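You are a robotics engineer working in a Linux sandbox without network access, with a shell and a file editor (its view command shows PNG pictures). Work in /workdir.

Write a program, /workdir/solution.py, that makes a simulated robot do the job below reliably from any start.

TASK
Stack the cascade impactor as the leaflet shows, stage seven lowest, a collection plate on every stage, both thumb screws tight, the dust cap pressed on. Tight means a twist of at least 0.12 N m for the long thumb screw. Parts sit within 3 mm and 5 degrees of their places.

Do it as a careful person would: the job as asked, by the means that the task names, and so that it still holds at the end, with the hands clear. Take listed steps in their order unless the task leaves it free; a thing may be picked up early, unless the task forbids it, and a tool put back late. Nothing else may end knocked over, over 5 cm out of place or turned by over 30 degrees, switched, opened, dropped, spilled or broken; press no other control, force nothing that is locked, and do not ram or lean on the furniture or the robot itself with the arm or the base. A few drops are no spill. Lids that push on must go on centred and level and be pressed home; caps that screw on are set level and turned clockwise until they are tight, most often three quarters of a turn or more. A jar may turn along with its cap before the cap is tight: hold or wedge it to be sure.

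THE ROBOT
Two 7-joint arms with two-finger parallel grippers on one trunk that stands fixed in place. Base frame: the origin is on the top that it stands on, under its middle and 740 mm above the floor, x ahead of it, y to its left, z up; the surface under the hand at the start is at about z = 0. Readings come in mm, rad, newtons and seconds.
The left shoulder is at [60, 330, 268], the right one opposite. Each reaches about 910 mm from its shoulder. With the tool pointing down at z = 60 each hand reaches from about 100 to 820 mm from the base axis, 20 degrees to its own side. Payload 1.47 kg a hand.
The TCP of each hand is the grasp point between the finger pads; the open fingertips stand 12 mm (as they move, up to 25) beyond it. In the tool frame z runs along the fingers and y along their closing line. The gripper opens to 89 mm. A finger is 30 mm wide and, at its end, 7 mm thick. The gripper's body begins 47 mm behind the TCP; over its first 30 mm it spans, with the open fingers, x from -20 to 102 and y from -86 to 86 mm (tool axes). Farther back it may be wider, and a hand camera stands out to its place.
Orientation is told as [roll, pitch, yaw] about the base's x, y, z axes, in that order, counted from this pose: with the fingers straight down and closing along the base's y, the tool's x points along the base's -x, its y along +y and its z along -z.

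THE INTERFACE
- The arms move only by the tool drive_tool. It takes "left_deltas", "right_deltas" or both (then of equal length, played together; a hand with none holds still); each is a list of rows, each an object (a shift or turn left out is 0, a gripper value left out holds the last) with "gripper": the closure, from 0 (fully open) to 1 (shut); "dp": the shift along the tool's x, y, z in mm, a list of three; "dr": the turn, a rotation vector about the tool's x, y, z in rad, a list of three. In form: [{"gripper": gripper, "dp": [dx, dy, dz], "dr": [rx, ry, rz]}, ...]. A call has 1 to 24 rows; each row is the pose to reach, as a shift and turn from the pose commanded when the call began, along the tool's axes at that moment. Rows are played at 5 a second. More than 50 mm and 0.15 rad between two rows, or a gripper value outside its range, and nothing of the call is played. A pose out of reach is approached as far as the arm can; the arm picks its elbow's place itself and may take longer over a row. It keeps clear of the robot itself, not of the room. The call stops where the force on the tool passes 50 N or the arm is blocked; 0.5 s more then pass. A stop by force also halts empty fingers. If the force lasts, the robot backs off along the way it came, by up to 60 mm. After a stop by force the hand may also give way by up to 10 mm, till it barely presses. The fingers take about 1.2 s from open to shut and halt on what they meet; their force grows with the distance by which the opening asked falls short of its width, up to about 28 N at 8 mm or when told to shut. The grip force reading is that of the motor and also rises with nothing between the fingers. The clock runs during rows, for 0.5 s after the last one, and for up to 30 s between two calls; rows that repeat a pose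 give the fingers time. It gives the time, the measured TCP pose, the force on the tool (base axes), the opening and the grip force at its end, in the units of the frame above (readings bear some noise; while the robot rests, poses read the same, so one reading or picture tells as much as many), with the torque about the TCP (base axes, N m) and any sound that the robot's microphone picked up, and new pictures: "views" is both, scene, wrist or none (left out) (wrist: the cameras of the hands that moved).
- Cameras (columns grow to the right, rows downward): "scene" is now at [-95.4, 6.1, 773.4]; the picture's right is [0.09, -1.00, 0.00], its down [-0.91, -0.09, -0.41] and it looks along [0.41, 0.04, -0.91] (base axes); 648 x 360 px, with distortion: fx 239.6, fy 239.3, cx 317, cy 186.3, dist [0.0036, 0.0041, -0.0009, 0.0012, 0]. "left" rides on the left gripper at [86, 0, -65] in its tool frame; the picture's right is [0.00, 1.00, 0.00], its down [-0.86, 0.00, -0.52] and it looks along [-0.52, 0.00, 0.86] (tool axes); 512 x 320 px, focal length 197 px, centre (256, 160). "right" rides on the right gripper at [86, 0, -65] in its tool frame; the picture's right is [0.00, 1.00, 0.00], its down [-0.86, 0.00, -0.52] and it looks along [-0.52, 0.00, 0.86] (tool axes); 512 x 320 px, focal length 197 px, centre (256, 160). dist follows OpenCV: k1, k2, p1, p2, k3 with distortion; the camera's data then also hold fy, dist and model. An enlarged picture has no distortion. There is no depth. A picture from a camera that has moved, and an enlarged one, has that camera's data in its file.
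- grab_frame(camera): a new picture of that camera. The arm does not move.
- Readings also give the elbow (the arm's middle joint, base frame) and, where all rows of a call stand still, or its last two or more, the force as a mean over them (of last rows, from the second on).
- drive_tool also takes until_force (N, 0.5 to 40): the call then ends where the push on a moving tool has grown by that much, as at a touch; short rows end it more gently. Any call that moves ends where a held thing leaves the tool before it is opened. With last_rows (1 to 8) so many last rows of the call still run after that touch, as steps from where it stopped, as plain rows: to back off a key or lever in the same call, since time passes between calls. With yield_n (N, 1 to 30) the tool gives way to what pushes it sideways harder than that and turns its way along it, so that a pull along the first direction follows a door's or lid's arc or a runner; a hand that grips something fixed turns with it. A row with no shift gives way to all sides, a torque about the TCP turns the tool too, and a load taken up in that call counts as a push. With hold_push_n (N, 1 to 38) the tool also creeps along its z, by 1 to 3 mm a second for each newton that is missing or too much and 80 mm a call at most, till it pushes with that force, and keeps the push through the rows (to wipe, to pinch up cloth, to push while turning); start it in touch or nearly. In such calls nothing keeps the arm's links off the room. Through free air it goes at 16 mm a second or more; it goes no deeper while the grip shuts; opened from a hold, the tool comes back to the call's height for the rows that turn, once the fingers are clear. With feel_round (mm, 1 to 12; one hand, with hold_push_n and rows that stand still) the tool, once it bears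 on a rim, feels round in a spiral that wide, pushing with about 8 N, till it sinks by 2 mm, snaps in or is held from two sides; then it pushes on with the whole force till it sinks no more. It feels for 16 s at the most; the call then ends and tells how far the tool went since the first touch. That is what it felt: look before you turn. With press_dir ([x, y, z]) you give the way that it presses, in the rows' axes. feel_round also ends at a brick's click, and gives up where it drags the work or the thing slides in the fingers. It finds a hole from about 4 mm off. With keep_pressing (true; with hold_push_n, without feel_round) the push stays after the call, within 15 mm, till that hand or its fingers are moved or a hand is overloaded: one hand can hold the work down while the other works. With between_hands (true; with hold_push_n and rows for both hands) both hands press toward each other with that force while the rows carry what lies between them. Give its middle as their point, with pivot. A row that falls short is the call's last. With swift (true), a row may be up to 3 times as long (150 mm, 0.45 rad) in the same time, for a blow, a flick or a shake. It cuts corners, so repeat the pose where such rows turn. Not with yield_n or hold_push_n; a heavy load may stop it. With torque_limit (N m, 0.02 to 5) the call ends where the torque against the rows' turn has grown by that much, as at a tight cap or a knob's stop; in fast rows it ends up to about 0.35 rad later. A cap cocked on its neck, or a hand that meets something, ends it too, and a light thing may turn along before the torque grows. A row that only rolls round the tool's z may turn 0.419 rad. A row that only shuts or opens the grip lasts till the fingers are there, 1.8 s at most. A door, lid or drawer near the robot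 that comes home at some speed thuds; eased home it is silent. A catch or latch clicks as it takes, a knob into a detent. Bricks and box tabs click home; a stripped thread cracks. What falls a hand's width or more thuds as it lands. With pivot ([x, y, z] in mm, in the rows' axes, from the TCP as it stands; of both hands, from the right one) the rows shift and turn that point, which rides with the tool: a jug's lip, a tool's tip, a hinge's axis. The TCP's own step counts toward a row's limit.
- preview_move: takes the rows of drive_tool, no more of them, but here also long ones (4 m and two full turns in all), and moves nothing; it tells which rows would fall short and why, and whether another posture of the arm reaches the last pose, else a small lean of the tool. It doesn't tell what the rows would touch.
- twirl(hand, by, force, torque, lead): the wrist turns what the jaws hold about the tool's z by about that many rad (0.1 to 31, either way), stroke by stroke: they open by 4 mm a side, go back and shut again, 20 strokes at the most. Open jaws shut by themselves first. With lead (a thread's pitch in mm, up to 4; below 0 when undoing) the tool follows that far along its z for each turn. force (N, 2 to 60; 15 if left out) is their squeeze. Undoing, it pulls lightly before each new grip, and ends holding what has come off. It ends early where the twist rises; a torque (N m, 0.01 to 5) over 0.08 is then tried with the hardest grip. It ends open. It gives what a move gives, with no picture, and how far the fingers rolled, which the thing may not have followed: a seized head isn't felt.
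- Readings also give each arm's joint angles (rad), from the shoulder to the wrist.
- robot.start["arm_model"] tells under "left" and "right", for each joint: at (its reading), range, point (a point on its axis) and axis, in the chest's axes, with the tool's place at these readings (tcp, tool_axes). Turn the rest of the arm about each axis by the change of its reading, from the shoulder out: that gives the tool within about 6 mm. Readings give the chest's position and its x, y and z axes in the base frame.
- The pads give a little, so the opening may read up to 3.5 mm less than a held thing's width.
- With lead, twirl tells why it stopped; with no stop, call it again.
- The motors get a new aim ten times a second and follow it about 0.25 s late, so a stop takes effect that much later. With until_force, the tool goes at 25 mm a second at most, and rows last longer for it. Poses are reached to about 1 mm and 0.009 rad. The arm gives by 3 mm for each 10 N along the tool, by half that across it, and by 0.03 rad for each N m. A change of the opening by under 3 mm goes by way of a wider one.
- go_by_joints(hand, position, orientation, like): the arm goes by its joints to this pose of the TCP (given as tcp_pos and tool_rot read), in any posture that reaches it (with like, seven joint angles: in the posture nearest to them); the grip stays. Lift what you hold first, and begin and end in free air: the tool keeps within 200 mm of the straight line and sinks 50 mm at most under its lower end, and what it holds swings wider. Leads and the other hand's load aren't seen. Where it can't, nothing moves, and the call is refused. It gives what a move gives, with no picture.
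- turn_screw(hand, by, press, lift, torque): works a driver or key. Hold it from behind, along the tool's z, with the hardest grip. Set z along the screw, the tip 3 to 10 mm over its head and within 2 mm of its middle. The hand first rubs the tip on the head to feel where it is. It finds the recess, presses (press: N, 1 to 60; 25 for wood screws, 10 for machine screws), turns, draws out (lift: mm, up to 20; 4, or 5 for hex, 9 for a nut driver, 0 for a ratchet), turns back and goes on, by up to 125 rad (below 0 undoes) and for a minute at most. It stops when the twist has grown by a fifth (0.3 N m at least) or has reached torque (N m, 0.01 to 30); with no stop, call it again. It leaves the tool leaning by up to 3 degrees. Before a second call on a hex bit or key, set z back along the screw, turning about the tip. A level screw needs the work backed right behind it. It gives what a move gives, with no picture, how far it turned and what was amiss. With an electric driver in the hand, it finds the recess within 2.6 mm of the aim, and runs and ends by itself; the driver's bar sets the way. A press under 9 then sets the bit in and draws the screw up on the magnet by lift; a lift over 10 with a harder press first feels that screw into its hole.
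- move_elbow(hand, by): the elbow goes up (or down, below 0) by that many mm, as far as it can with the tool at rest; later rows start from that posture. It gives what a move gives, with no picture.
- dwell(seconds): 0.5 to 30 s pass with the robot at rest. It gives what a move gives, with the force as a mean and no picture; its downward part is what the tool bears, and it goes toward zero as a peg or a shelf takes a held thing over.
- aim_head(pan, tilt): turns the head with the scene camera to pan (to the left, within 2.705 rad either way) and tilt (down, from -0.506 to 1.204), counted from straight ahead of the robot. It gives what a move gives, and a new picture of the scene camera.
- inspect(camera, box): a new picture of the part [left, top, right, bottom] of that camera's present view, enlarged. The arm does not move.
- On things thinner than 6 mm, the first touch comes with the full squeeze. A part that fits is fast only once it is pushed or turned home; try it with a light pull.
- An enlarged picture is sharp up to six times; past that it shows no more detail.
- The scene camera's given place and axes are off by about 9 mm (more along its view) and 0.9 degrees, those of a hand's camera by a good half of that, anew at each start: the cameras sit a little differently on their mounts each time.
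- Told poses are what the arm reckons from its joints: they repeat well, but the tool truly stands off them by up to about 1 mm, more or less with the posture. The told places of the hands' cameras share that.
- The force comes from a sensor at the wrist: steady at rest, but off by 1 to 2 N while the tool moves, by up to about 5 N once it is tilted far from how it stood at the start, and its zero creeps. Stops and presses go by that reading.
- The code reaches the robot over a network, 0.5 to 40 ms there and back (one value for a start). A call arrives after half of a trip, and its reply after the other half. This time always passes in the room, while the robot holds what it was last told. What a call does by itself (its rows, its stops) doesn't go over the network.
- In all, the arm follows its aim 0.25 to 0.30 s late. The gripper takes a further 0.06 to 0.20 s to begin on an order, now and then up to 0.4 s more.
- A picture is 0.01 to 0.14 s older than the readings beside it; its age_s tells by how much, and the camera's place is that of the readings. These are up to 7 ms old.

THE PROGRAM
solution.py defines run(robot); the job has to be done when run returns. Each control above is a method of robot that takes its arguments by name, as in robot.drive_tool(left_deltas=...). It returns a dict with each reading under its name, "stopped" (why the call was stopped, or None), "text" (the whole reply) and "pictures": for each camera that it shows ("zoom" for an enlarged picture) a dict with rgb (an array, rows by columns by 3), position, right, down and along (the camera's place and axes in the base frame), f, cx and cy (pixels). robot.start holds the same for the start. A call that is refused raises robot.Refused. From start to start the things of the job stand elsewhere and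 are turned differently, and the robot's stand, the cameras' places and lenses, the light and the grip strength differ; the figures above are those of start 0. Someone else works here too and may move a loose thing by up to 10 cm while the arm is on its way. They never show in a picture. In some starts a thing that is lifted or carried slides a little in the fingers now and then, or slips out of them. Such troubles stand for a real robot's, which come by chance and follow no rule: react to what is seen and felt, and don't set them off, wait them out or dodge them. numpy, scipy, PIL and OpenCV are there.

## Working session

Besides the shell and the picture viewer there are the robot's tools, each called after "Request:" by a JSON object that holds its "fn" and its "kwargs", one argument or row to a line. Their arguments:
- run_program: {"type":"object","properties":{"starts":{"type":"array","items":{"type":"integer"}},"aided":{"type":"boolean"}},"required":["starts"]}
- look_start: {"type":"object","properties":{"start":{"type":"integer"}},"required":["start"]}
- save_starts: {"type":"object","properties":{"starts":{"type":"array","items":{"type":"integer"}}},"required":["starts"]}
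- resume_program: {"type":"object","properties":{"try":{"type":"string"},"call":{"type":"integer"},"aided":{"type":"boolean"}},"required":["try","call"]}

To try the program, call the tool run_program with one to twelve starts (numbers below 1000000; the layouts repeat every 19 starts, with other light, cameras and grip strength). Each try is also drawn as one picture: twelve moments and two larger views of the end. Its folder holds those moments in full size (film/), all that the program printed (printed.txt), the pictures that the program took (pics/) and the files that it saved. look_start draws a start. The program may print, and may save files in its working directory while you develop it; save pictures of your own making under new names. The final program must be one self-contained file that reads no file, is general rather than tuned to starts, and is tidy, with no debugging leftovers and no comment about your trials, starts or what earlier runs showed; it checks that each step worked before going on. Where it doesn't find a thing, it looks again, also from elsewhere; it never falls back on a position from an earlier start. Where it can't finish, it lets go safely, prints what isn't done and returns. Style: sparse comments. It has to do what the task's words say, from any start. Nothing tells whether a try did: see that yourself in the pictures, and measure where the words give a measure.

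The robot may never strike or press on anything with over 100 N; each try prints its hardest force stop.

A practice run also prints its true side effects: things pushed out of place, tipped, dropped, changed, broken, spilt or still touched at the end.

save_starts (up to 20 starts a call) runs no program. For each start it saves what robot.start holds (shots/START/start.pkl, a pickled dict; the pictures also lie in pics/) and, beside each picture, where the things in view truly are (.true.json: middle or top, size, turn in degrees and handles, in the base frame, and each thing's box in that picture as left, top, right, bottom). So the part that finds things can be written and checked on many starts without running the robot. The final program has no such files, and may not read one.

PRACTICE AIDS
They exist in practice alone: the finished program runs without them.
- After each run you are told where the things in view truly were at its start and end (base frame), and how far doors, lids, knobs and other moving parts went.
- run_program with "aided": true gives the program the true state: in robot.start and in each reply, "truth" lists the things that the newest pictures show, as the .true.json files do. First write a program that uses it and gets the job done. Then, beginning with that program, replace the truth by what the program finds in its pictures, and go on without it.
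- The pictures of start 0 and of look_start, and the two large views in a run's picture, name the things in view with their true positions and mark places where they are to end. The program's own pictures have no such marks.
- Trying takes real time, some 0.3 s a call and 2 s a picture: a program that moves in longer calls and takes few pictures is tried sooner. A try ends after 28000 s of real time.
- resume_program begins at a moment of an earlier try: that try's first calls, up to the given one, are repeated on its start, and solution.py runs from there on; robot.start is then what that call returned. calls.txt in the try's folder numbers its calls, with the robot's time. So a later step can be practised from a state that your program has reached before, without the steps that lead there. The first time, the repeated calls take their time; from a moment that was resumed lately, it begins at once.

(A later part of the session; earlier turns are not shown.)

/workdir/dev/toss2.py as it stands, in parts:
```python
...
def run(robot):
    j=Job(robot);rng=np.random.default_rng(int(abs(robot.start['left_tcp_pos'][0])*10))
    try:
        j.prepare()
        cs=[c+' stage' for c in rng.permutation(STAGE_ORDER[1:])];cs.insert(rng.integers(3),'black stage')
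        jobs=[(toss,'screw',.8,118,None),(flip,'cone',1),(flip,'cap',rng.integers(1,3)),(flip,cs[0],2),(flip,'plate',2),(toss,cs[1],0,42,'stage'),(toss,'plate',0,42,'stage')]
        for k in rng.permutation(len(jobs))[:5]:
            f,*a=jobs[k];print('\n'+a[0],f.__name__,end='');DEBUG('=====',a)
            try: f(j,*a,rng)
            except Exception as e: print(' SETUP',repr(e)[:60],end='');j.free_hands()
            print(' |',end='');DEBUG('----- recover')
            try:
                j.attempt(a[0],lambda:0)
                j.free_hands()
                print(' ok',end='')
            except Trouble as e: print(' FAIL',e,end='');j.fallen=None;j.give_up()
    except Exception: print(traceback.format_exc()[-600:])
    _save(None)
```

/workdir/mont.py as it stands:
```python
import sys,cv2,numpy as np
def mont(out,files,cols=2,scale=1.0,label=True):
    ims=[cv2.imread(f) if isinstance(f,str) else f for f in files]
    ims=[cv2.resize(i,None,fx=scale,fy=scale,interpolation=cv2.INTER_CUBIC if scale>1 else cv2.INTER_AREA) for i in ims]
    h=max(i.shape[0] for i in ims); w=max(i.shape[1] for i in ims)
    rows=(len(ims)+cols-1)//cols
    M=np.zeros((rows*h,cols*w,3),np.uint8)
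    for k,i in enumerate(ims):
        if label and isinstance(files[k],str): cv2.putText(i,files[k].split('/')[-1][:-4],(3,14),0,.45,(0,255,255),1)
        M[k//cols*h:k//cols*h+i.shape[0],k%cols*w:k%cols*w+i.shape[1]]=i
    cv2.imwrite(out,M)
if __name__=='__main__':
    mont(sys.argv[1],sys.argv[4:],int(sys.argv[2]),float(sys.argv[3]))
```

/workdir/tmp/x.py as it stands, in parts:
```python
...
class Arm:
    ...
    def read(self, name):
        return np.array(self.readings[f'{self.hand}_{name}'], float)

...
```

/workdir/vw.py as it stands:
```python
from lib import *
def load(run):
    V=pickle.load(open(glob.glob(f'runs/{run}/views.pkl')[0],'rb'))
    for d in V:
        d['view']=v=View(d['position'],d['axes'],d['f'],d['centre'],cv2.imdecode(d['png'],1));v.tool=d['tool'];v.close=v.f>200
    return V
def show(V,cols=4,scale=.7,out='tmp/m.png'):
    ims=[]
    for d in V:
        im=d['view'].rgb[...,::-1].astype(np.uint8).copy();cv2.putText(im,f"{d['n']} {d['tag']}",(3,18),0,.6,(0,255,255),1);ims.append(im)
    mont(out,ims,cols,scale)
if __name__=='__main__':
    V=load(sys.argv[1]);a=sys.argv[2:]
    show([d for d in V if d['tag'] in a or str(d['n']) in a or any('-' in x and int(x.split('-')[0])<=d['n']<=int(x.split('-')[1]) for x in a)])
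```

```bash
cd /workdir && cat src/f_handling.py; cat t44.py
```

```text
# ---------------------------------------------------------------- taking parts up and setting them down

YAWS = np.arange(24) * np.pi / 12
LEANS = ([0.0], [-0.2, 0.25], [-0.4, 0.5, 0.75])
FINGER_GAP = 11.0
RELAY_COST = 0.8


def grasp_pose(kind, at, axes):
    """The TCP for a grasp; leaning fingers take the part near their lower corner."""
    dip = axes[2, 0]
    contact = np.array([-np.clip(40 * dip, -8, 8), 0, fingertip(kind.width)])
    return at + (kind.bite + 5 * abs(dip)) * UP - axes @ contact


def lean_cost(lean):
    return abs(lean) + 0.4 * (abs(lean) > 0.1) + 0.15 * (lean > 0.1)


def grasp_poses(thing, lean):
    yaws = thing.yaw + np.array([0, np.pi]) if thing.kind is YOKE else YAWS
    return [(grasp_pose(thing.kind, thing.at, axes), axes, lean_cost(lean)) for axes in down(yaws, lean)]


def fingers_for(kind):
    return hand_spheres(kind.width + FINGER_GAP, kind.width)


def ideal_load(kind, lean):
    at, axes = np.zeros(3), down(0, lean)
    return Load(Thing(kind, at), (grasp_pose(kind, at, axes), axes), at, np.eye(3))


def yaw_of(axes):
    return bearing(axes[:, 1]) - np.pi / 2


class Handling(Bench):
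    def calibrate(self, arm):
        """Finds how the camera sits on the hand by looking at one part from several sides."""
        marks = [thing for thing in self.things if thing.kind not in (BASE, YOKE)]
        for mark in sorted(marks, key=lambda t: abs(apart(t.at, shoulder(arm.hand)) - 380) - 300 * (t.kind is STAGE)):
            outward = bearing(mark.at - shoulder(arm.hand)) + np.pi
            tcp = mark.at + (mark.kind.height + 130) * UP
            ways = [self.plan([arm], [(tcp, down(outward + twist), 0)], arm.spheres(), 90) for twist in (-1.7, 0, 1.7)]
            if all(way and way.cost < 1 for way in ways):
                break
        else:
            raise Blocked(f'nothing to calibrate the {arm.hand} camera on')
        top = mark.kind.height * UP
        sightings = []
        for way in ways:
            for q in way.postures[[-1, 0]] if self.approach(way) else []:
                self.go(arm, q)
                view = arm.close_up(mark.at + mark.kind.outline[:, 0], 28 + mark.kind.border)
                seen = examine(view, mark.kind, mark.at, 30, 30)
                if seen:
                    at = view.fit(seen.kind.outline, seen.at, np.eye(3), 2, 6)[0]
                    sightings.append((view.told, (at + top - view.position) @ view.axes))
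                    mark.at[:2] = np.mean([told.position + told.axes @ point for told, point in sightings], 0)[:2]

        def misfit(x):
            rows = [x[:3] / [6, 6, 12], x[3:6] / 0.012, [(x[8] - mark.at[2] - top[2]) / 0.5]]
            for told, point in sightings:
                view = arm.mounted(told, x[:6])
                expected = (x[6:] - view.position) @ view.axes
                rows += [(expected[:2] / expected[2] * point[2] - point[:2]) / 0.12, [expected[2] - point[2]]]
            return np.concatenate(rows)

        fit = least_squares(misfit, np.r_[arm.mount, mark.at + top], loss='soft_l1', x_scale='jac')
        DEBUG('calib', arm.hand, mark.name, len(sightings), fit.x[:3], fit.x[3:6] * 1000, fit.x[6:], fit.fun[7:])
        if len(sightings) < 5 or np.any(np.sort(np.abs(fit.fun[7:]))[-2:] > [6, 12]):
            self.doubt(mark.at)
            self.failed_ways += ways
            raise Trouble(f'the {arm.hand} camera could not be calibrated')
        arm.mount, arm.calibrated = fit.x[:6], True

    def reach(self, planner, opening):
        """Brings an empty hand to the top of a way that the planner gives, and gives that way."""
        for way in filter(None, (planner() for _ in range(5))):
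            if not way.arm.calibrated:
                self.calibrate(way.arm)
            elif way.arm.grip(opening) and self.approach(way):
                return way
        raise Blocked('no hand gets there')

    def doubt(self, at):
        self.unseen = np.maximum(self.unseen, 20 * np.exp(-(apart(self.cells, at) / 110) ** 2))

    def find(self, name):
        for look in range(8):
            if self.named(name):
                return self.named(name)
            if look == 2:
                for arm in self.arms:
                    with suppress(Blocked):
                        self.withdraw(arm)
                self.unseen = np.maximum(self.unseen, 1)
                self.scan(self.overview(0.0)[1], True)
            else:
                self.look_elsewhere()
        raise Trouble(f'the {name} is nowhere to be seen')

    def plan_grasp(self, thing, arms, lean=0.0):
        lift = 80 if thing.kind is SCREW else HOVER
        return self.plan(arms, grasp_poses(thing, lean), fingers_for(thing.kind), lift, thing)

    def plan_release(self, arms, load, at, yaws, lift=HOVER):
        poses = [(*load.tool_pose(at, yaw), lean_cost(load.lean)) for yaw in yaws]
        return self.plan(arms, poses, fingers_for(load.thing.kind), lift, raised=8)

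    def placers(self, kind, goal, yaws, lift):
        """The (arm, lean) grasps with which a part can be put in its place, the best first, with their extra cost."""
        costs = {}
        for leans in LEANS:
            for arm, lean in product(self.arms, leans):
                way = self.plan_release([arm], ideal_load(kind, lean), goal, yaws, lift)
                if way and not (kind is SCREW and lean > 0.3):
                    costs[arm, lean] = way.cost
            if kind is not SCREW and min(costs.values(), default=9) < 1.4:
                break
        if not costs:
            raise Blocked(f'no hand gets at the place of the {kind.name}')
        return {grasp: costs[grasp] - min(costs.values()) for grasp in sorted(costs, key=costs.get)}

    def choose(self, things, placers):
        """The part to take and the way to it, by a grasp that can also place it where possible."""
        best, choice = np.inf, None
        for leans, thing in product(LEANS, things):
            relay = np.inf if thing.kind is SCREW else RELAY_COST + 2 * thing.relayed
            for arm, lean in product(self.arms, leans):
                onward = min(placers.get((arm, lean), np.inf), relay)
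                way = onward + lean_cost(lean) + 0.3 < best and self.plan_grasp(thing, [arm], lean)
                if way and way.cost + onward < best:
                    best, choice = way.cost + onward, (thing, way)
            if best < 1.4 + lean_cost(leans[0]) - any(lean for _, lean in list(placers)[:1]):
                break
        if not choice:
            raise Blocked(f'no hand gets at the {things[0].name}')
        return choice

    def pick(self, name, placers):
        """Takes a part up, and gives the arm that holds it."""
        for _ in range(9):
            base = self.find('base')[0]
            things = sorted(self.find(name), key=lambda t: (not t.relayed, apart(t.at, base.at)))
            thing, way = self.choose(things, placers)
            arm, kind, planned = way.arm, thing.kind, thing.at.copy()
            if not arm.calibrated:
                self.calibrate(arm)
                continue
            arm.grip(max(kind.width + FINGER_GAP, 50))
            if not self.approach(way):
                continue
            self.scan(arm.picture(), False)
            thing = min(self.named(name) or [thing], key=lambda t: apart(t.at, planned))
            if apart(thing.at, planned) > 25:
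                continue
            slack = 22 if thing.rough else 8
            view = arm.close_up(thing.at + kind.outline[:, 0] @ turn(2, thing.yaw).T, slack + kind.border)
            seen = examine(view, kind, thing.at, slack, 4, thing.yaw)
            DEBUG('seen', name, arm.hand, planned, seen and (seen.name, seen.at, round(seen.score, 2)), 'cost %.2f' % way.cost, way.postures[0])
            if not seen or not seen.resembles(thing):
                self.things = [t for t in self.things if t is not thing]
                self.doubt(planned)
                continue
            top = seen.at + kind.height * UP
            seen.at = view.on_plane(view.pixels(top), planned[2] + kind.height) - kind.height * UP
            self.note(seen)
            if thing in self.things:
                self.things[self.things.index(thing)] = seen
            if seen.name == name:
                if self.take(arm, seen, way.axes):
                    return arm
                self.failed_ways.append(way)
        raise Trouble(f'the {name} could not be taken up')

    def grasp(self, arm, thing, axes, tcp=None):
        """Shuts the fingers on a part that stands below the hand; goes back up if that does not work."""
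        kind = thing.kind
        tcp, rise = grasp_pose(kind, thing.at, axes) if tcp is None else tcp, way_up(thing, axes)
        above = tcp + (arm.aim[0] - tcp)[2] * rise
        if not hand_fits(fingers_for(kind), tcp, above, axes, self.blocks(thing), -1):
            return False
        if not (arm.reaches(tcp, axes) and arm.move(above, axes)):
            return False
        arm.grip(kind.width + FINGER_GAP)
        there = arm.move(tcp + 45 * rise, step=20) and arm.move(tcp, step=5, until_force=5)
        if there:
            arm.settle(np.zeros(3), tcp, 0.8, level=True)
        width = arm.grip(0) if there else 0
        DEBUG('grip', there, width, arm.read('finger_force'), arm.read('force'), arm.pose[0] - tcp)
        if -4.5 < width - kind.width < 1.5:
            return True
        arm.grip(kind.width + FINGER_GAP)
        arm.move(above)
        return False

    def take(self, arm, thing, axes):
        """Grasps a part and lifts it; tells whether that worked."""
        if thing.kind is YOKE:
            axes = turn(2, wrap(thing.yaw - yaw_of(axes), np.pi)) @ axes
        height = arm.aim[0][2]
        if not self.grasp(arm, thing, axes):
            return False
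        self.things = [other for other in self.things if other is not thing]
        arm.load = Load(thing, arm.pose, thing.at, turn(2, yaw_of(axes)))
        arm.load.at[1], arm.load.axes = 0, axes.T @ turn(2, yaw_of(axes))
        arm.shift((height - arm.aim[0][2]) * way_up(thing, axes), step=12)
        return True

    def check_load(self, arm):
        thing = arm.load.thing
        if not arm.holds():
            raise Dropped(f'the {thing.name} has slipped out')
        if thing is not self.fallen and arm.load.lean > -0.55:
            self.measure_load(arm)
        if thing.kind is SCREW:
            self.check_tip(arm, arm.close_up(arm.pose[0] + arm.pose[1] @ arm.load.at, 30), 22)

    def measure_load(self, arm):
        """Measures how the part sits in the fingers."""
        load, kind = arm.load, arm.load.thing.kind
        tcp, axes = arm.pose
        view = arm.close_up(tcp + (load.at + kind.outline[:, 0] @ load.axes.T) @ axes.T, kind.border + 3)
        tcp, axes = view.tool
        at, turned, score = view.fit(kind.outline, tcp + axes @ load.at, axes @ load.axes, (14, 1.5), 8)
        tipped = view.fit(kind.outline, at, turned, (3, 0.5), 4, (0, 0.3, 0))
        DEBUG('load', load.at, (at - tcp) @ axes, round(score, 2), (tipped[0] - tcp) @ axes, rotvec(turned.T @ tipped[1])[1].round(3), round(tipped[2], 2))
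        if kind is not SCREW and tipped[2] > 1.15 * score and norm(rotvec(turned.T @ tipped[1])) > 0.03:
            at, turned, score = tipped
        if score < 0.15:
            raise Trouble(f'the {load.thing.name} sits badly in the fingers')
        arm.load = Load(load.thing, view.tool, at, turned)

    def check_tip(self, arm, view, slack):
        """Measures how the held screw slants."""
        tcp, axes = view.tool
        at, turned = tcp + axes @ arm.load.at, axes @ arm.load.axes
        tip, _, score = view.fit(SCREW_TIP, at, turned, slack, pivot=np.zeros(3))
        DEBUG('tip', (tip - tcp) @ axes, score)
        if score < 0.2:
            raise Trouble('the screw sits badly in the fingers')
        knob = at + SCREW.height * turned[:, 2]
        up = unit(knob - tip)
        arm.load = Load(arm.load.thing, view.tool, knob - SCREW.height * up, spin(np.cross(turned[:, 2], up)) @ turned)

    def lower(self, arm, goal, yaw, entry, force=5.0):
        """Lowers the load until it touches, and tells how far above the goal that is."""
        tcp, axes = arm.load.tool_pose(goal, yaw)
        if not (arm.move(np.r_[tcp[:2], arm.aim[0][2]], axes) and arm.move(tcp + (entry + 22) * UP, step=15)):
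            raise Trouble(f'the way down with the {arm.load.thing.name} was cut short')
        if arm.move(tcp + entry * UP, step=4, until_force=force):
            arm.settle(arm.load.at, goal)
            arm.shift(-(entry + 4) * UP, step=0.8, until_force=force)
        return arm.height_over(goal)

    def let_go(self, arm, rise=HOVER):
        thing, arm.load = arm.load.thing, None
        arm.grip(thing.kind.width + FINGER_GAP)
        arm.shift(rise * UP, step=15)
        return thing

    def room(self, kind, spots, yaws):
        """The gap round a part that is set down at each of these spots with each of these turns."""
        along = np.unique(np.linspace(-0.55, 0.55, 5) * (kind.length - kind.width))
        points = spots[..., None, None, :] + heading(yaws)[:, None] * along[:, None] - 20 * UP
        return block_distance(points, self.blocks()).min(-1) - kind.width / 2

    def free_spots(self, kind, arms):
        hull = cv2.convexHull(np.array(self.on_table)[:, :2].astype(np.float32))
        cells = grid(np.arange(100, 650, 12.0), np.arange(-650, 651, 12.0), [0.0])
        cells = cells[[cv2.pointPolygonTest(hull, tuple(cell[:2]), False) > 0 for cell in cells]]
        cells = cells[apart(cells, self.named('base')[0].at) > 120]
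        room = self.room(kind, cells, YAWS[:12 if kind is YOKE else 1]).max(1)
        from_tall = block_distance(cells + 70 * UP, [b for b in self.blocks() if b[-1] > 70])
        strain = sum(np.maximum(np.abs(apart(cells, shoulder(arm.hand)) - 400) - 120, 0) for arm in arms)
        merit = np.minimum(room, 35) + np.minimum(from_tall, 140) / 2 - strain / 4 - apart(cells, arms[0].pose[0]) / 50
        return distinct(cells[room > 10][np.argsort(-merit[room > 10])], 40, 10)

    def plan_put_down(self, arm, spot):
        kind = arm.load.thing.kind
        yaws = YAWS + wrap(arm.load.thing.yaw, YAWS[1])
        if kind is not SCREW:
            yaws = yaws[self.room(kind, spot, yaws) > 8]
        return self.plan_release([arm], arm.load, spot, yaws)

    def good_spots(self, arm, placers):
        """Spots for the load, first those from which one of these grasps takes it on easily."""
        thing, grasps, spare = arm.load.thing, list(placers.items())[:3], []
        for spot in self.free_spots(thing.kind, [arm] + [taker for (taker, _), _ in grasps[:1]]):
            way = self.plan_put_down(arm, spot)
            if way:
                there = Thing(thing.kind, spot, yaw_of(way.axes))
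                onward = [(self.plan_grasp(there, [taker], lean), extra - lean_cost(lean))
                          for (taker, lean), extra in grasps]
                cost = min((grasp.cost + extra if grasp else np.inf for grasp, extra in onward), default=0)
                cost += way.cost - lean_cost(arm.load.lean)
                if cost < 1.5:
                    yield spot
                else:
                    spare.append((cost, spot))
        yield from (spot for _, spot in sorted(spare, key=lambda entry: entry[0])[:4])
        yield thing.at * [1, 1, 0]

    def set_aside(self, arm, placers):
        thing = arm.load.thing
        for spot in [thing.at] * 3 if thing.kind is SCREW else self.good_spots(arm, placers):
            way = self.plan_put_down(arm, spot)
            if not way or not self.approach(way):
                continue
            self.scan(arm.picture(), False)
            if thing.kind is not SCREW and self.room(thing.kind, spot, np.array([yaw_of(way.axes)])) < 4:
                continue
            self.check_load(arm)
            gap = self.lower(arm, spot, yaw_of(way.axes), STAND_HEIGHT if thing.kind is SCREW else 4)
            DEBUG('aside', spot, gap, way.cost)
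            if gap > 4:
                arm.shift((HOVER - gap) * UP)
                continue
            self.let_go(arm)
            thing.at, thing.yaw, thing.relayed = spot.copy(), yaw_of(way.axes), True
            self.things.append(thing)
            return
        raise Blocked(f'no free spot for the {thing.name}')
from vw import *
import re,lib
from multiprocessing import Pool
lib.DEBUG=lambda *a:0
KINDS={k.name:k for k in (BASE,STAGE,PLATE,FILTER,CONE,YOKE,SCREW,CAP)}
def cases(pat):
    C=[]
    for r in sorted(glob.glob(f'runs/{pat}')):
        r=r[5:];V=[d for d in load(r) if d['tag']=='look_round']
        for l in open(f'runs/{r}/debug.txt'):
            if '=====' in l: name=l.split("'")[1]
            if ' round ' in l:
                n=int(l.split()[0]);g=[np.array(x.split(),float) for x in re.findall(r'\[([-\d. e]+)\]',l)];k=int(l.split(']')[1].split()[0])
                C.append(dict(run=r,n=n,name=name,kind=KINDS[name.split()[-1]],at=g[0],score=g[1][0],waist=g[2],up=g[3],views=[d['view'] for d in V if d['n']<=n][-k:]))
            if ' TRUE ' in l: C[-1]['true']=eval(l[l.index('{'):]) if '{' in l else None
    return C
def deg(u): return int(round(np.degrees(np.arccos(np.clip(u[2],-1,1)))))
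def f(k):
    c=C[k];s,w,u=tumbled(c['views'],c['kind'],c['at'],np.zeros((0,3)));t=c['true']
    if t and apart(t['centre'],c['at'])>50: t=dict(tilt='far')
    return f"{k} {c['run'][9:]}/{c['n']} {c['name'][:5]} T {t and t['tilt']} was {deg(c['up'])} {c['score']:.2f} now {deg(u)} {s[0]:.2f} d{norm(w-c['waist']):.0f} z{w[2]:.1f}"+(' cav %.2f'%np.mean([shade(v,w,15,(4,7)).mean()/shade(v,w,15,(10.3,)).mean() for v in c['views']]) if c['kind'] is CAP and abs(u[2])>.9 else '')
if __name__=='__main__':
    C=cases('033*');S=[k for k,c in enumerate(C) if c['score']<.36 or c['kind'] is SCREW or 7<deg(c['up'])<13 or c['kind'] is CAP]
    with Pool(2) as p:
        for r in p.imap(f,S): print(r)
```

```bash
cd /workdir && sed -i 's/{s\[0\]:.2f}/{s:.2f}/' t44.py && cat lib.py | head -20 && time OMP_NUM_THREADS=1 timeout 550 python3 t44.py
```

```text
import glob,pickle,time,sys
for _f in sorted(glob.glob('/workdir/src/[a-z]_*.py')): exec(compile(open(_f).read(),_f,'exec'))
np.set_printoptions(precision=2,suppress=True,linewidth=150)
from mont import mont
0 209/81 plate T 0 was 11 0.25 now 3 0.30 d9 z5.1
1 209/112 plate T far was 154 0.17 now 14 0.14 d12 z27.0
2 209/118 plate T far was 28 0.16 now 32 0.14 d7 z32.7
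5 209/163 plate T 90 was 89 0.25 now 90 0.29 d1 z18.8
6 209/197 plate T 180 was 180 0.32 now 178 0.31 d0 z3.6
8 209/237 cap T None was 0 0.40 now 0 0.39 d0 z6.0 cav 1.07
9 209/264 cap T None was 89 0.37 now 89 0.37 d0 z11.8
10 209/299 cap T None was 180 0.31 now 179 0.30 d0 z7.6 cav 0.54
11 209/329 cap T None was 89 0.41 now 90 0.41 d0 z12.3
12 209/356 cap T None was 0 0.33 now 4 0.33 d0 z7.4 cav 1.09
14 209/396 cone T None was 114 0.32 now 114 0.32 d0 z29.6
16 209/429 green T 0 was 0 0.34 now 2 0.35 d0 z8.4
18 211/61 plate T 0 was 11 0.31 now 10 0.29 d3 z3.3
20 211/126 plate T far was 67 0.21 now 70 0.12 d62 z12.5
21 211/138 plate T 90 was 73 0.33 now 91 0.23 d51 z18.8
22 211/166 plate T 90 was 75 0.34 now 75 0.22 d3 z41.5
23 211/197 plate T 90 was 74 0.34 now 90 0.24 d53 z18.9
24 211/228 plate T 90 was 74 0.34 now 90 0.26 d53 z19.7
25 211/256 plate T 90 was 74 0.34 now 86 0.22 d51 z20.2
26 211/286 plate T 90 was 74 0.34 now 90 0.25 d53 z19.4
28 211/345 cone T None was 114 0.30 now 114 0.30 d0 z29.1
35 211/505 cap T None was 0 0.54 now 1 0.53 d0 z7.2 cav 1.02
36 211/546 cap T None was 91 0.43 now 91 0.43 d0 z12.6
37 211/573 cap T None was 0 0.54 now 0 0.53 d0 z7.0 cav 1.04
47 213/303 cap T None was 0 0.51 now 1 0.51 d0 z6.9 cav 1.05
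48 213/337 cap T None was 90 0.43 now 90 0.43 d0 z12.4
49 213/365 cap T None was 90 0.41 now 90 0.40 d0 z11.8
50 213/393 cap T None was 0 0.61 now 0 0.61 d0 z6.6 cav 1.02
52 213/429 plate T 90 was 89 0.26 now 90 0.25 d0 z20.1
53 213/465 plate T 180 was 180 0.31 now 176 0.30 d1 z3.2
56 216/92 cone T None was 114 0.30 now 114 0.30 d0 z28.6
58 216/126 black T 0 was 0 0.33 now 2 0.33 d0 z7.7
61 216/224 black T 90 was 91 0.35 now 91 0.35 d0 z26.0
62 216/255 black T 0 was 0 0.35 now 3 0.35 d0 z8.2
64 216/293 plate T 90 was 89 0.30 now 90 0.29 d0 z18.6
65 216/325 plate T 180 was 180 0.30 now 174 0.29 d0 z3.2
67 216/362 cap T None was 0 0.44 now 1 0.44 d0 z6.3 cav 1.09
68 216/394 cap T None was 90 0.41 now 90 0.40 d0 z10.5
74 218/161 plate T 90 was 89 0.25 now 90 0.24 d0 z19.0
75 218/194 plate T 180 was 180 0.31 now 176 0.30 d0 z3.3
77 218/254 screw T None was 86 0.49 now 86 0.47 d0 z12.4
78 218/272 screw T None was 86 0.39 now 86 0.42 d0 z12.4
79 218/291 screw T None was 87 0.45 now 87 0.45 d1 z12.3
80 218/310 screw T None was 85 0.48 now 87 0.47 d1 z12.1
81 218/329 screw T None was 87 0.47 now 87 0.45 d0 z12.7
82 218/346 screw T None was 86 0.41 now 86 0.42 d0 z13.1
85 218/430 blue  T 180 was 180 0.35 now 180 0.35 d0 z12.8
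93 219/149 cone T None was 114 0.28 now 113 0.26 d0 z27.5
96 219/215 plate T 90 was 90 0.29 now 90 0.29 d0 z19.9
97 219/257 plate T 180 was 180 0.34 now 177 0.34 d0 z3.0
98 219/287 plate T 90 was 90 0.23 now 92 0.22 d2 z18.7
99 219/302 plate T 90 was 90 0.29 now 90 0.26 d1 z18.2
116 61/262 plate T 0 was 11 0.44 now 6 0.44 d1 z5.0
118 61/337 cap T None was 0 0.59 now 0 0.59 d0 z6.9 cav 1.04
119 61/366 cap T None was 91 0.40 now 90 0.40 d0 z11.2
120 61/441 cap T None was 180 0.42 now 179 0.42 d0 z7.8 cav 0.49
121 61/472 cap T None was 89 0.42 now 89 0.42 d0 z12.1
122 61/505 cap T None was 0 0.48 now 1 0.47 d0 z7.0 cav 1.06
123 61/539 screw T None was 84 0.36 now 85 0.38 d1 z13.0
124 61/567 screw T None was 88 0.35 now 88 0.16 d51 z18.8
125 61/579 screw T None was 84 0.36 now 85 0.38 d0 z12.6
126 61/613 screw T None was 85 0.37 now 86 0.39 d1 z12.4
127 61/655 screw T None was 70 0.21 now 100 0.16 d63 z30.1
128 61/661 screw T None was 68 0.20 now 90 0.09 d83 z12.3
129 61/676 screw T None was 87 0.36 now 86 0.38 d0 z12.1
130 61/714 screw T None was 86 0.37 now 85 0.39 d1 z12.3
131 61/749 screw T None was 86 0.38 now 86 0.40 d0 z13.0
132 63/98 screw T None was 85 0.32 now 86 0.28 d13 z12.8
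133 63/119 screw T None was 84 0.33 now 86 0.28 d1 z13.0
134 63/150 screw T None was 65 0.24 now 78 0.16 d23 z31.3
135 63/161 cap T None was 0 0.43 now 2 0.41 d1 z6.5 cav 1.06
136 63/202 cap T None was 90 0.44 now 90 0.44 d0 z12.0
137 63/228 cap T None was 0 0.57 now 1 0.56 d0 z7.1 cav 1.03
138 63/277 black T 34 was 34 0.32 now 33 0.30 d1 z21.9
141 63/348 cone T 114 was 112 0.30 now 112 0.27 d0 z27.3
143 63/410 plate T far was 146 0.18 now 40 0.14 d9 z34.4
real	3m2.855s
user	5m40.419s
sys	0m12.838s
```

```bash
cd /workdir && for d in runs/02[5-9]* runs/03*; do n=$(ls $d | grep -c '^state'); echo -n "$(basename $d):$n "; done; echo; ls dev; cat dev/resume*.py | head -60; cat build.py
```

```text
025_start100:0 026_start107:26 026_start108:26 026_start109:26 026_start110:26 026_start111:26 026_start112:17 026_start113:26 026_start117:26 026_start119:26 026_start120:26 026_start122:26 026_start123:26 027_start133:26 027_start134:26 027_start135:26 027_start137:26 027_start140:26 027_start141:26 027_start143:26 027_start144:26 027_start146:26 027_start150:17 027_start160:26 027_start169:26 028_start141:1 028_start150:1 028_start160:1 028_start169:1 029_start179:26 029_start188:26 029_start198:26 029_start207:26 030_start209:0 030_start210:0 030_start211:0 030_start212:0 030_start213:0 030_start214:0 030_start215:0 030_start216:0 030_start217:0 030_start218:0 030_start219:0 030_start220:0 031_start209:0 031_start211:0 031_start214:0 031_start215:0 031_start219:0 031_start220:0 032_start209:0 032_start211:0 032_start213:0 032_start215:0 032_start216:0 032_start218:0 032_start219:0 032_start220:0 033_start209:0 033_start211:0 033_start213:0 033_start216:0 033_start218:0 033_start219:0 033_start61:0 033_start63:0 
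first.py
full.py
hooks.py
jumps.py
lookup.py
prep.py
probe.py
replay.py
screw1.py
screw2.py
screw3.py
shape.py
survey.py
toss.py
toss2.py
import sys,glob,base64,zlib
parts=sorted(glob.glob('/workdir/src/[a-z]_*.py'))
s=''.join(open(p).read().rstrip('\n')+'\n' for p in parts)
for extra in sys.argv[1:]:
    if extra.endswith('.pkl'): s+='\nimport base64,zlib\nSTATE=pickle.loads(zlib.decompress(base64.b64decode(%r)))\n'%base64.b64encode(zlib.compress(open(extra,'rb').read()))
    else: s+='\n\n'+open(extra).read()
open('/workdir/solution.py','w').write(s)
compile(s,'solution.py','exec')
print(len(s.split('\n')),'lines')cat: 'dev/resume*.py': No such file or directory
```

```bash
cd /workdir && cat dev/screw3.py; echo ----; cat dev/replay.py; echo ---; cat st.py; ls runs/027_start133 | tr '\n' ' '
```

```text
def run(robot):
    j=_restore(robot,STATE)
    try:
        for a in j.arms: a.aim=a.pose
        j.arms[1].mount[2]-=1.3;L=j.arms[0]
        j.base.at[:2]=258,165.2;j.stack[-1].at[2]=192;j.stack[-2].at[2]=160;j.stack[-1].yaw=j.base.yaw
        _MISS.append(np.array([0,1.8,0]))
        for s in (1,-1): j.insert_screw(s);truth(j,L)
        for s in (-1,1): j.tighten(s);truth(j,L)
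        j.press_cap()
    except Exception: print(traceback.format_exc()[-700:])
    _save(j)
----
def run(robot):
    np.set_printoptions(precision=2,suppress=True,linewidth=200)
    j=Job(robot);L,R=j.arms
    for arm in j.arms:
        azimuth = bearing(arm.pose[0] - shoulder(arm.hand)) * joint_signs(arm.hand)[0]
        arm.jump(np.array([azimuth, -0.6, 0, 1.9, 0, 1.84, arm.joints[6]]))
        arm.jump(PARKED + azimuth * np.eye(7)[0])
    j.call('aim_head',pan=0,tilt=1.2)
    L.jump(np.array([.8,-.45,0,1.3,0,2.29,0]))
    for q in ([1.5,-0.45,0,1.3,0,2.29,0],[2.52,-0.45,0.03,1.29,0.02,2.29,-0.04],[0.86,-0.95,-0.41,1.83,0.68,1.93,0.28]):
        t=j.readings['time'];R.jump(np.array(q));print(np.array(q),R.joints,R.read('elbow'),round(j.readings['time']-t,1))
    print(j.readings['text'][-600:])
---
from lib import *
import lib
lib.DEBUG=DEBUG=lambda *a:print('   D',*a)
_K={k.name:k for k in (BASE,STAGE,PLATE,FILTER,CONE,YOKE,SCREW,CAP)}
def _u(d):
    t=Thing(_K[d['kind']],d['at']);t.__dict__.update({**d,'kind':t.kind});return t
class R0: pass
def restore(run,n,verbose=True):
    s=pickle.load(open(f'runs/{run}/state{n}.pkl','rb'));r=R0()
    pic=dict(position=np.zeros(3),right=[1.,0,0],down=[0,1.,0],along=[0,0,1.],f=197.0,cx=256,cy=160,rgb=np.zeros((320,512,3),np.uint8))
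    r.start={**s['readings'],'pictures':{'left':pic,'right':pic}}
    j=Job(r);j.things=[_u(d) for d in s['things']];j.stack=[_u(d) for d in s['stack']];j.__dict__.update(s['rest'])
    for a,d in zip(j.arms,s['arms']):
        a.__dict__.update(d['d'])
        def jump(q,a=a):
            if verbose: print('jump',a.hand,a.joints,'->',q)
            j.readings[a.hand+'_joint angles']=q;p,ax=tool_pose(a.hand,q);j.readings[a.hand+'_tcp_pos']=p;a.aim=p,ax
            j.readings[a.hand+'_tool_rot']=Rotation.from_matrix(ax@DOWN).as_euler('xyz')
        a.jump=jump
    return j
def states(run): return sorted(int(p.split('state')[-1][:-4]) for p in glob.glob(f'runs/{run}/state*.pkl'))
calls.txt debug.txt film film.png pics printed.txt solution.py state137.pkl state165.pkl state189.pkl state218.pkl state240.pkl state264.pkl state288.pkl state313.pkl state362.pkl state385.pkl state431.pkl state454.pkl state500.pkl state523.pkl state53.pkl state550.pkl state592.pkl state630.pkl state664.pkl state698.pkl state718.pkl state739.pkl state76.pkl state767.pkl state778.pkl state98.pkl views.pkl 
```

```bash
cd /workdir && python3 - <<'E'
s=open('dev/toss2.py').read()
s=s.replace("for k in rng.permutation(len(jobs))[:5]:","for k in (0,2,0):")
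open('dev/toss3.py','w').write(s)
E
python3 build.py dev/hooks.py dev/toss3.py
```

```text
2393 lines
```

Request:
{"fn": "run_program", "kwargs": {
  "starts": [209,211,213,216,218,219,61,63],
  "aided": true
}}

```text
start 209: the program ran to its end; ended at 470 s after 294 calls; force stops 0; side effects: none; picture: runs/034_start209/film.png
truly, at the start (base frame, mm): impactor base middle [274.0, 152.0, 38.0], turned -141.0 degrees; backup filter middle [224.0, -42.0, 5.0], turned 58.0 degrees; black jet stage middle [424.0, 207.0, 11.0], turned 10.0 degrees; collection plate middle [45.0, 236.0, 5.0], turned 32.0 degrees; purple jet stage middle [387.0, 61.0, 11.0], turned -44.0 degrees; collection plate middle [138.0, -143.0, 5.0], turned 95.0 degrees; blue jet stage middle [429.0, 472.0, 11.0], turned 144.0 degrees; collection plate middle [254.0, 285.0, 5.0], turned 144.0 degrees; green jet stage middle [350.0, -39.0, 11.0], turned -2.0 degrees; collection plate middle [110.0, 0.0, 5.0], turned -145.0 degrees; yellow jet stage middle [675.0, 303.0, 11.0], turned 86.0 degrees; collection plate middle [95.0, 183.0, 5.0], turned -157.0 degrees; orange jet stage middle [597.0, 479.0, 11.0], turned 103.0 degrees; collection plate middle [63.0, -68.0, 5.0], turned -26.0 degrees; red jet stage middle [598.0, 233.0, 11.0], turned -133.0 degrees; collection plate middle [139.0, 75.0, 5.0], turned -140.0 degrees
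truly, at the end (base frame, mm): impactor base middle [274.0, 152.0, 38.0], turned -141.0 degrees; backup filter middle [224.0, -42.0, 5.0], turned 58.0 degrees; black jet stage middle [424.0, 207.0, 11.0], turned 10.0 degrees; collection plate middle [45.0, 236.0, 5.0], turned 32.0 degrees; purple jet stage middle [387.0, 61.0, 11.0], turned -44.0 degrees; collection plate middle [138.0, -143.0, 5.0], turned 95.0 degrees; blue jet stage middle [429.0, 472.0, 11.0], turned 144.0 degrees; collection plate middle [254.0, 285.0, 5.0], turned 144.0 degrees; green jet stage middle [350.0, -39.0, 11.0], turned -2.0 degrees; collection plate middle [110.0, 0.0, 5.0], turned -145.0 degrees; yellow jet stage middle [675.0, 303.0, 11.0], turned 86.0 degrees; collection plate middle [95.0, 183.0, 5.0], turned -157.0 degrees; orange jet stage middle [597.0, 479.0, 11.0], turned 103.0 degrees; collection plate middle [63.0, -68.0, 5.0], turned -26.0 degrees; red jet stage middle [598.0, 233.0, 11.0], turned -133.0 degrees; collection plate middle [139.0, 75.0, 5.0], turned -140.0 degrees

screw toss | None/85 ok
cap flip None/0 None/89 | None/180 None/90 None/0 ok
screw toss | okcpu 75

start 211: the program ran to its end; ended at 440 s after 262 calls; force stops 0; side effects: none; picture: runs/034_start211/film.png
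truly, at the start (base frame, mm): impactor base middle [367.0, 368.0, 38.0], turned 48.0 degrees; backup filter middle [224.0, 282.0, 5.0], turned 170.0 degrees; black jet stage middle [570.0, 269.0, 11.0], turned -119.0 degrees; purple jet stage middle [341.0, 513.0, 11.0], turned 13.0 degrees; collection plate middle [134.0, 229.0, 5.0], turned -121.0 degrees; blue jet stage middle [378.0, 620.0, 11.0], turned -7.0 degrees; collection plate middle [271.0, 58.0, 5.0], turned -2.0 degrees; green jet stage middle [475.0, 290.0, 11.0], turned -128.0 degrees; collection plate middle [488.0, 202.0, 5.0], turned 42.0 degrees; yellow jet stage middle [577.0, 471.0, 11.0], turned -150.0 degrees; collection plate middle [32.0, -127.0, 5.0], turned 3.0 degrees; orange jet stage middle [622.0, 555.0, 11.0], turned -21.0 degrees; collection plate middle [435.0, 115.0, 5.0], turned 177.0 degrees; red jet stage middle [733.0, 387.0, 11.0], turned -37.0 degrees; collection plate middle [113.0, -147.0, 5.0], turned -61.0 degrees; inlet cone middle [514.0, 533.0, 31.0], turned -136.0 degrees
truly, at the end (base frame, mm): impactor base middle [367.0, 368.0, 38.0], turned 48.0 degrees; backup filter middle [224.0, 282.0, 5.0], turned 170.0 degrees; black jet stage middle [570.0, 269.0, 11.0], turned -119.0 degrees; collection plate middle [228.0, 450.0, 5.0], turned 171.0 degrees; purple jet stage middle [341.0, 513.0, 11.0], turned 13.0 degrees; collection plate middle [134.0, 229.0, 5.0], turned -121.0 degrees; blue jet stage middle [378.0, 620.0, 11.0], turned -7.0 degrees; collection plate middle [271.0, 58.0, 5.0], turned -2.0 degrees; collection plate middle [488.0, 202.0, 5.0], turned 42.0 degrees; yellow jet stage middle [577.0, 471.0, 11.0], turned -150.0 degrees; collection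 plate middle [32.0, -127.0, 5.0], turned 3.0 degrees; orange jet stage middle [622.0, 555.0, 11.0], turned -21.0 degrees; collection plate middle [435.0, 115.0, 5.0], turned 177.0 degrees; collection plate middle [113.0, -147.0, 5.0], turned -61.0 degrees; clamp yoke middle [338.0, 181.0, 6.0], turned 37.0 degrees; long thumb screw middle [29.0, 152.0, 86.0], turned -96.0 degrees

screw toss | None/87 ok
cap flip None/0 | None/90 None/0 ok
screw toss | None/87 okcpu 71

start 213: the program ran to its end; ended at 615 s after 382 calls; force stops 0; side effects: none; picture: runs/034_start213/film.png
truly, at the start (base frame, mm): impactor base middle [260.0, 164.0, 38.0], turned -130.0 degrees; backup filter middle [124.0, -14.0, 5.0], turned -28.0 degrees; black jet stage middle [401.0, 248.0, 11.0], turned 133.0 degrees; collection plate middle [195.0, -81.0, 5.0], turned 147.0 degrees; purple jet stage middle [349.0, 413.0, 11.0], turned -138.0 degrees; collection plate middle [233.0, -156.0, 5.0], turned 33.0 degrees; blue jet stage middle [267.0, 349.0, 11.0], turned -28.0 degrees; collection plate middle [285.0, -95.0, 5.0], turned -43.0 degrees; green jet stage middle [204.0, 285.0, 11.0], turned -132.0 degrees; collection plate middle [441.0, 190.0, 5.0], turned 157.0 degrees; yellow jet stage middle [567.0, 165.0, 11.0], turned -66.0 degrees; collection plate middle [114.0, 237.0, 5.0], turned -11.0 degrees; orange jet stage middle [443.0, 347.0, 11.0], turned 134.0 degrees; collection plate middle [121.0, -121.0, 5.0], turned -43.0 degrees; red jet stage middle [621.0, 386.0, 11.0], turned -5.0 degrees; collection plate middle [35.0, 177.0, 5.0], turned -84.0 degrees
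truly, at the end (base frame, mm): impactor base middle [260.0, 164.0, 38.0], turned -130.0 degrees; backup filter middle [124.0, -14.0, 5.0], turned -28.0 degrees; collection plate middle [195.0, -81.0, 5.0], turned 147.0 degrees; purple jet stage middle [349.0, 413.0, 11.0], turned -138.0 degrees; blue jet stage middle [267.0, 349.0, 11.0], turned -28.0 degrees; collection plate middle [285.0, -95.0, 5.0], turned -43.0 degrees; green jet stage middle [204.0, 285.0, 11.0], turned -132.0 degrees; yellow jet stage middle [567.0, 165.0, 11.0], turned -66.0 degrees; collection plate middle [114.0, 237.0, 5.0], turned -11.0 degrees; collection plate middle [121.0, -121.0, 5.0], turned -43.0 degrees; collection plate middle [35.0, 177.0, 5.0], turned -84.0 degrees; inlet cone middle [370.0, -6.0, 31.0], turned -142.0 degrees; long thumb screw middle [-104.0, -211.0, 12.0], turned -78.0 degrees; long thumb screw middle [48.0, -203.0, 86.0], turned -110.0 degrees; screw stand middle [12.0, -193.0, 30.0], turned -17.0 degrees

screw toss | None/86 None/88 ok
cap flip None/0 | None/90 None/0 ok
screw toss | None/87 None/87 FAIL no free spot for the screwcpu 93

start 216: the program ran to its end; ended at 580 s after 329 calls; force stops 0; side effects: none; picture: runs/034_start216/film.png
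truly, at the start (base frame, mm): impactor base middle [313.0, 238.0, 38.0], turned -135.0 degrees; backup filter middle [216.0, 323.0, 5.0], turned -38.0 degrees; black jet stage middle [281.0, 403.0, 11.0], turned -147.0 degrees; collection plate middle [172.0, 132.0, 5.0], turned -57.0 degrees; purple jet stage middle [451.0, 118.0, 11.0], turned -19.0 degrees; collection plate middle [289.0, 56.0, 5.0], turned 121.0 degrees; blue jet stage middle [480.0, 504.0, 11.0], turned -129.0 degrees; collection plate middle [254.0, -37.0, 5.0], turned -158.0 degrees; green jet stage middle [688.0, 463.0, 11.0], turned -39.0 degrees; collection plate middle [57.0, 173.0, 5.0], turned 108.0 degrees; yellow jet stage middle [592.0, 344.0, 11.0], turned -1.0 degrees; collection plate middle [100.0, -158.0, 5.0], turned 57.0 degrees; orange jet stage middle [570.0, 461.0, 11.0], turned 46.0 degrees; collection plate middle [-7.0, 208.0, 5.0], turned -40.0 degrees; red jet stage middle [491.0, 296.0, 11.0], turned -104.0 degrees; collection plate middle [529.0, 188.0, 5.0], turned -37.0 degrees
truly, at the end (base frame, mm): impactor base middle [313.0, 238.0, 38.0], turned -135.0 degrees; backup filter middle [216.0, 323.0, 5.0], turned -38.0 degrees; black jet stage middle [281.0, 403.0, 11.0], turned -147.0 degrees; collection plate middle [172.0, 132.0, 5.0], turned -57.0 degrees; purple jet stage middle [451.0, 118.0, 11.0], turned -19.0 degrees; collection plate middle [289.0, 56.0, 5.0], turned 121.0 degrees; blue jet stage middle [480.0, 504.0, 11.0], turned -129.0 degrees; collection plate middle [254.0, -37.0, 5.0], turned -158.0 degrees; collection plate middle [57.0, 173.0, 5.0], turned 108.0 degrees; yellow jet stage middle [592.0, 344.0, 11.0], turned -1.0 degrees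; collection plate middle [100.0, -158.0, 5.0], turned 57.0 degrees; orange jet stage middle [570.0, 461.0, 11.0], turned 46.0 degrees; collection plate middle [-7.0, 208.0, 5.0], turned -40.0 degrees; red jet stage middle [491.0, 296.0, 11.0], turned -104.0 degrees; collection plate middle [529.0, 188.0, 5.0], turned -37.0 degrees; inlet cone middle [703.0, 225.0, 31.0], turned 18.0 degrees

screw toss | None/86 None/87 ok
cap flip None/0 None/90 SETUP Blocked('no free spot for the cap') | ok
screw toss | None/79 okcpu 118

start 218: the program ran to its end; ended at 627 s after 367 calls; force stops 0; side effects: none; picture: runs/034_start218/film.png
truly, at the start (base frame, mm): impactor base middle [226.0, 129.0, 38.0], turned -95.0 degrees; backup filter middle [297.0, -75.0, 5.0], turned 56.0 degrees; black jet stage middle [120.0, 120.0, 11.0], turned -95.0 degrees; collection plate middle [226.0, -105.0, 5.0], turned -67.0 degrees; purple jet stage middle [111.0, -23.0, 11.0], turned -124.0 degrees; collection plate middle [330.0, -222.0, 5.0], turned 99.0 degrees; blue jet stage middle [495.0, 323.0, 11.0], turned -95.0 degrees; collection plate middle [332.0, -313.0, 5.0], turned 179.0 degrees; green jet stage middle [385.0, 163.0, 11.0], turned 54.0 degrees; collection plate middle [297.0, -150.0, 5.0], turned -99.0 degrees; yellow jet stage middle [315.0, 271.0, 11.0], turned -85.0 degrees; collection plate middle [128.0, -127.0, 5.0], turned 91.0 degrees; orange jet stage middle [307.0, 552.0, 11.0], turned 143.0 degrees; collection plate middle [161.0, -358.0, 5.0], turned 65.0 degrees; collection plate middle [391.0, 22.0, 5.0], turned 29.0 degrees; inlet cone middle [307.0, 373.0, 31.0], turned -49.0 degrees
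truly, at the end (base frame, mm): impactor base middle [226.0, 129.0, 38.0], turned -95.0 degrees; backup filter middle [297.0, -75.0, 5.0], turned 56.0 degrees; black jet stage middle [120.0, 120.0, 11.0], turned -95.0 degrees; collection plate middle [226.0, -105.0, 5.0], turned -67.0 degrees; purple jet stage middle [111.0, -23.0, 11.0], turned -124.0 degrees; collection plate middle [330.0, -222.0, 5.0], turned 99.0 degrees; blue jet stage middle [495.0, 323.0, 11.0], turned -95.0 degrees; collection plate middle [332.0, -313.0, 5.0], turned 179.0 degrees; green jet stage middle [385.0, 163.0, 11.0], turned 54.0 degrees; collection plate middle [297.0, -150.0, 5.0], turned -99.0 degrees; yellow jet stage middle [315.0, 271.0, 11.0], turned -85.0 degrees; collection plate middle [128.0, -127.0, 5.0], turned 91.0 degrees; orange jet stage middle [307.0, 552.0, 11.0], turned 143.0 degrees; collection plate middle [161.0, -358.0, 5.0], turned 65.0 degrees; red jet stage middle [210.0, 434.0, 11.0], turned 100.0 degrees; collection plate middle [391.0, 22.0, 5.0], turned 29.0 degrees

screw toss | None/87 None/87 ok
cap flip None/0 None/89 SETUP Blocked('no free spot for the cap') | ok
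screw toss | None/87 None/87 okcpu 149

start 219: the program ran to its end; ended at 762 s after 505 calls; force stops 0; side effects: none; picture: runs/034_start219/film.png
truly, at the start (base frame, mm): impactor base middle [290.0, 271.0, 38.0], turned -108.0 degrees; backup filter middle [345.0, 87.0, 5.0], turned -26.0 degrees; black jet stage middle [688.0, 429.0, 11.0], turned -114.0 degrees; collection plate middle [505.0, 137.0, 5.0], turned 110.0 degrees; purple jet stage middle [325.0, 468.0, 11.0], turned -123.0 degrees; collection plate middle [289.0, 33.0, 5.0], turned -83.0 degrees; blue jet stage middle [518.0, 605.0, 11.0], turned -46.0 degrees; collection plate middle [-138.0, 59.0, 5.0], turned 5.0 degrees; green jet stage middle [550.0, 214.0, 11.0], turned 8.0 degrees; collection plate middle [245.0, 107.0, 5.0], turned 58.0 degrees; yellow jet stage middle [441.0, 524.0, 11.0], turned -35.0 degrees; collection plate middle [403.0, 45.0, 5.0], turned -83.0 degrees; orange jet stage middle [425.0, 377.0, 11.0], turned -76.0 degrees; collection plate middle [44.0, 132.0, 5.0], turned 126.0 degrees; red jet stage middle [525.0, 328.0, 11.0], turned 66.0 degrees; collection plate middle [291.0, -87.0, 5.0], turned -134.0 degrees
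truly, at the end (base frame, mm): impactor base middle [290.0, 271.0, 38.0], turned -108.0 degrees; backup filter middle [345.0, 87.0, 5.0], turned -26.0 degrees; black jet stage middle [688.0, 429.0, 11.0], turned -114.0 degrees; collection plate middle [505.0, 137.0, 5.0], turned 110.0 degrees; purple jet stage middle [325.0, 468.0, 11.0], turned -123.0 degrees; collection plate middle [289.0, 33.0, 5.0], turned -83.0 degrees; collection plate middle [-138.0, 59.0, 5.0], turned 5.0 degrees; green jet stage middle [550.0, 214.0, 11.0], turned 8.0 degrees; collection plate middle [245.0, 107.0, 5.0], turned 58.0 degrees; yellow jet stage middle [441.0, 524.0, 11.0], turned -35.0 degrees; collection plate middle [403.0, 45.0, 5.0], turned -83.0 degrees; orange jet stage middle [425.0, 377.0, 11.0], turned -76.0 degrees; collection plate middle [44.0, 132.0, 5.0], turned 126.0 degrees; red jet stage middle [525.0, 328.0, 11.0], turned 66.0 degrees; collection plate middle [291.0, -87.0, 5.0], turned -134.0 degrees; inlet cone middle [601.0, 382.0, 31.0], turned 22.0 degrees

screw toss | None/85 FAIL no free spot for the screw
cap flip None/0 None/89 | None/180 None/90 None/0 ok
screw toss | None/90 FAIL no free spot for the screwcpu 134

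start 61: the program ran to its end; ended at 651 s after 389 calls; force stops 0; side effects: ci screw0 on the floor; picture: runs/034_start61/film.png
truly, at the start (base frame, mm): impactor base middle [260.0, 164.0, 38.0], turned -130.0 degrees; backup filter middle [124.0, -14.0, 5.0], turned -28.0 degrees; black jet stage middle [401.0, 248.0, 11.0], turned 133.0 degrees; collection plate middle [195.0, -81.0, 5.0], turned 147.0 degrees; purple jet stage middle [349.0, 413.0, 11.0], turned -138.0 degrees; collection plate middle [233.0, -156.0, 5.0], turned 33.0 degrees; blue jet stage middle [267.0, 349.0, 11.0], turned -28.0 degrees; collection plate middle [285.0, -95.0, 5.0], turned -43.0 degrees; green jet stage middle [204.0, 285.0, 11.0], turned -132.0 degrees; collection plate middle [441.0, 190.0, 5.0], turned 157.0 degrees; yellow jet stage middle [567.0, 165.0, 11.0], turned -66.0 degrees; collection plate middle [114.0, 237.0, 5.0], turned -11.0 degrees; orange jet stage middle [443.0, 347.0, 11.0], turned 134.0 degrees; collection plate middle [121.0, -121.0, 5.0], turned -43.0 degrees; red jet stage middle [621.0, 386.0, 11.0], turned -5.0 degrees; collection plate middle [35.0, 177.0, 5.0], turned -84.0 degrees
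truly, at the end (base frame, mm): impactor base middle [260.0, 164.0, 38.0], turned -130.0 degrees; backup filter middle [124.0, -14.0, 5.0], turned -28.0 degrees; black jet stage middle [401.0, 248.0, 11.0], turned 133.0 degrees; collection plate middle [195.0, -81.0, 5.0], turned 147.0 degrees; purple jet stage middle [349.0, 413.0, 11.0], turned -138.0 degrees; collection plate middle [233.0, -156.0, 5.0], turned 33.0 degrees; blue jet stage middle [267.0, 349.0, 11.0], turned -28.0 degrees; collection plate middle [285.0, -95.0, 5.0], turned -43.0 degrees; green jet stage middle [204.0, 285.0, 11.0], turned -132.0 degrees; collection plate middle [441.0, 190.0, 5.0], turned 157.0 degrees; yellow jet stage middle [567.0, 165.0, 11.0], turned -66.0 degrees; collection plate middle [114.0, 237.0, 5.0], turned -11.0 degrees; orange jet stage middle [443.0, 347.0, 11.0], turned 134.0 degrees; collection plate middle [121.0, -121.0, 5.0], turned -43.0 degrees; red jet stage middle [621.0, 386.0, 11.0], turned -5.0 degrees; collection plate middle [35.0, 177.0, 5.0], turned -84.0 degrees

screw toss | None/87 None/87 ok
cap flip None/0 None/90 SETUP Blocked('no free spot for the cap') | ok
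screw toss | None/84 None/87 okcpu 109

start 63: the program ran to its end; ended at 438 s after 305 calls; force stops 0; side effects: none; picture: runs/034_start63/film.png
truly, at the start (base frame, mm): impactor base middle [338.0, -305.0, 38.0], turned -51.0 degrees; backup filter middle [677.0, -371.0, 5.0], turned -177.0 degrees; black jet stage middle [199.0, -87.0, 11.0], turned -45.0 degrees; collection plate middle [426.0, -72.0, 5.0], turned -39.0 degrees; purple jet stage middle [200.0, -187.0, 11.0], turned 53.0 degrees; collection plate middle [480.0, -391.0, 5.0], turned 148.0 degrees; blue jet stage middle [185.0, 74.0, 11.0], turned -20.0 degrees; collection plate middle [463.0, -470.0, 5.0], turned 116.0 degrees; green jet stage middle [371.0, -124.0, 11.0], turned -153.0 degrees; collection plate middle [250.0, -472.0, 5.0], turned -98.0 degrees; yellow jet stage middle [0.0, -144.0, 11.0], turned 117.0 degrees; collection plate middle [556.0, -353.0, 5.0], turned -66.0 degrees; orange jet stage middle [106.0, -34.0, 11.0], turned -106.0 degrees; collection plate middle [672.0, -491.0, 5.0], turned 19.0 degrees; red jet stage middle [198.0, -376.0, 11.0], turned -88.0 degrees; collection plate middle [340.0, -514.0, 5.0], turned 172.0 degrees
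truly, at the end (base frame, mm): impactor base middle [338.0, -305.0, 38.0], turned -51.0 degrees; backup filter middle [677.0, -371.0, 5.0], turned -177.0 degrees; black jet stage middle [199.0, -87.0, 11.0], turned -45.0 degrees; collection plate middle [426.0, -72.0, 5.0], turned -39.0 degrees; purple jet stage middle [200.0, -187.0, 11.0], turned 53.0 degrees; collection plate middle [480.0, -391.0, 5.0], turned 148.0 degrees; blue jet stage middle [185.0, 74.0, 11.0], turned -20.0 degrees; collection plate middle [463.0, -470.0, 5.0], turned 116.0 degrees; green jet stage middle [371.0, -124.0, 11.0], turned -153.0 degrees; yellow jet stage middle [0.0, -144.0, 11.0], turned 117.0 degrees; collection plate middle [556.0, -353.0, 5.0], turned -66.0 degrees; orange jet stage middle [106.0, -34.0, 11.0], turned -106.0 degrees; collection plate middle [672.0, -491.0, 5.0], turned 19.0 degrees; inlet cone middle [281.0, 33.0, 31.0], turned 2.0 degrees; clamp yoke middle [485.0, -215.0, 6.0], turned 90.0 degrees; long thumb screw middle [547.0, -669.0, 86.0], turned -30.0 degrees

screw toss | None/87 ok
cap flip None/0 | None/90 None/0 ok
screw toss | None/86 FAIL no free spot for the screwcpu 69
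```

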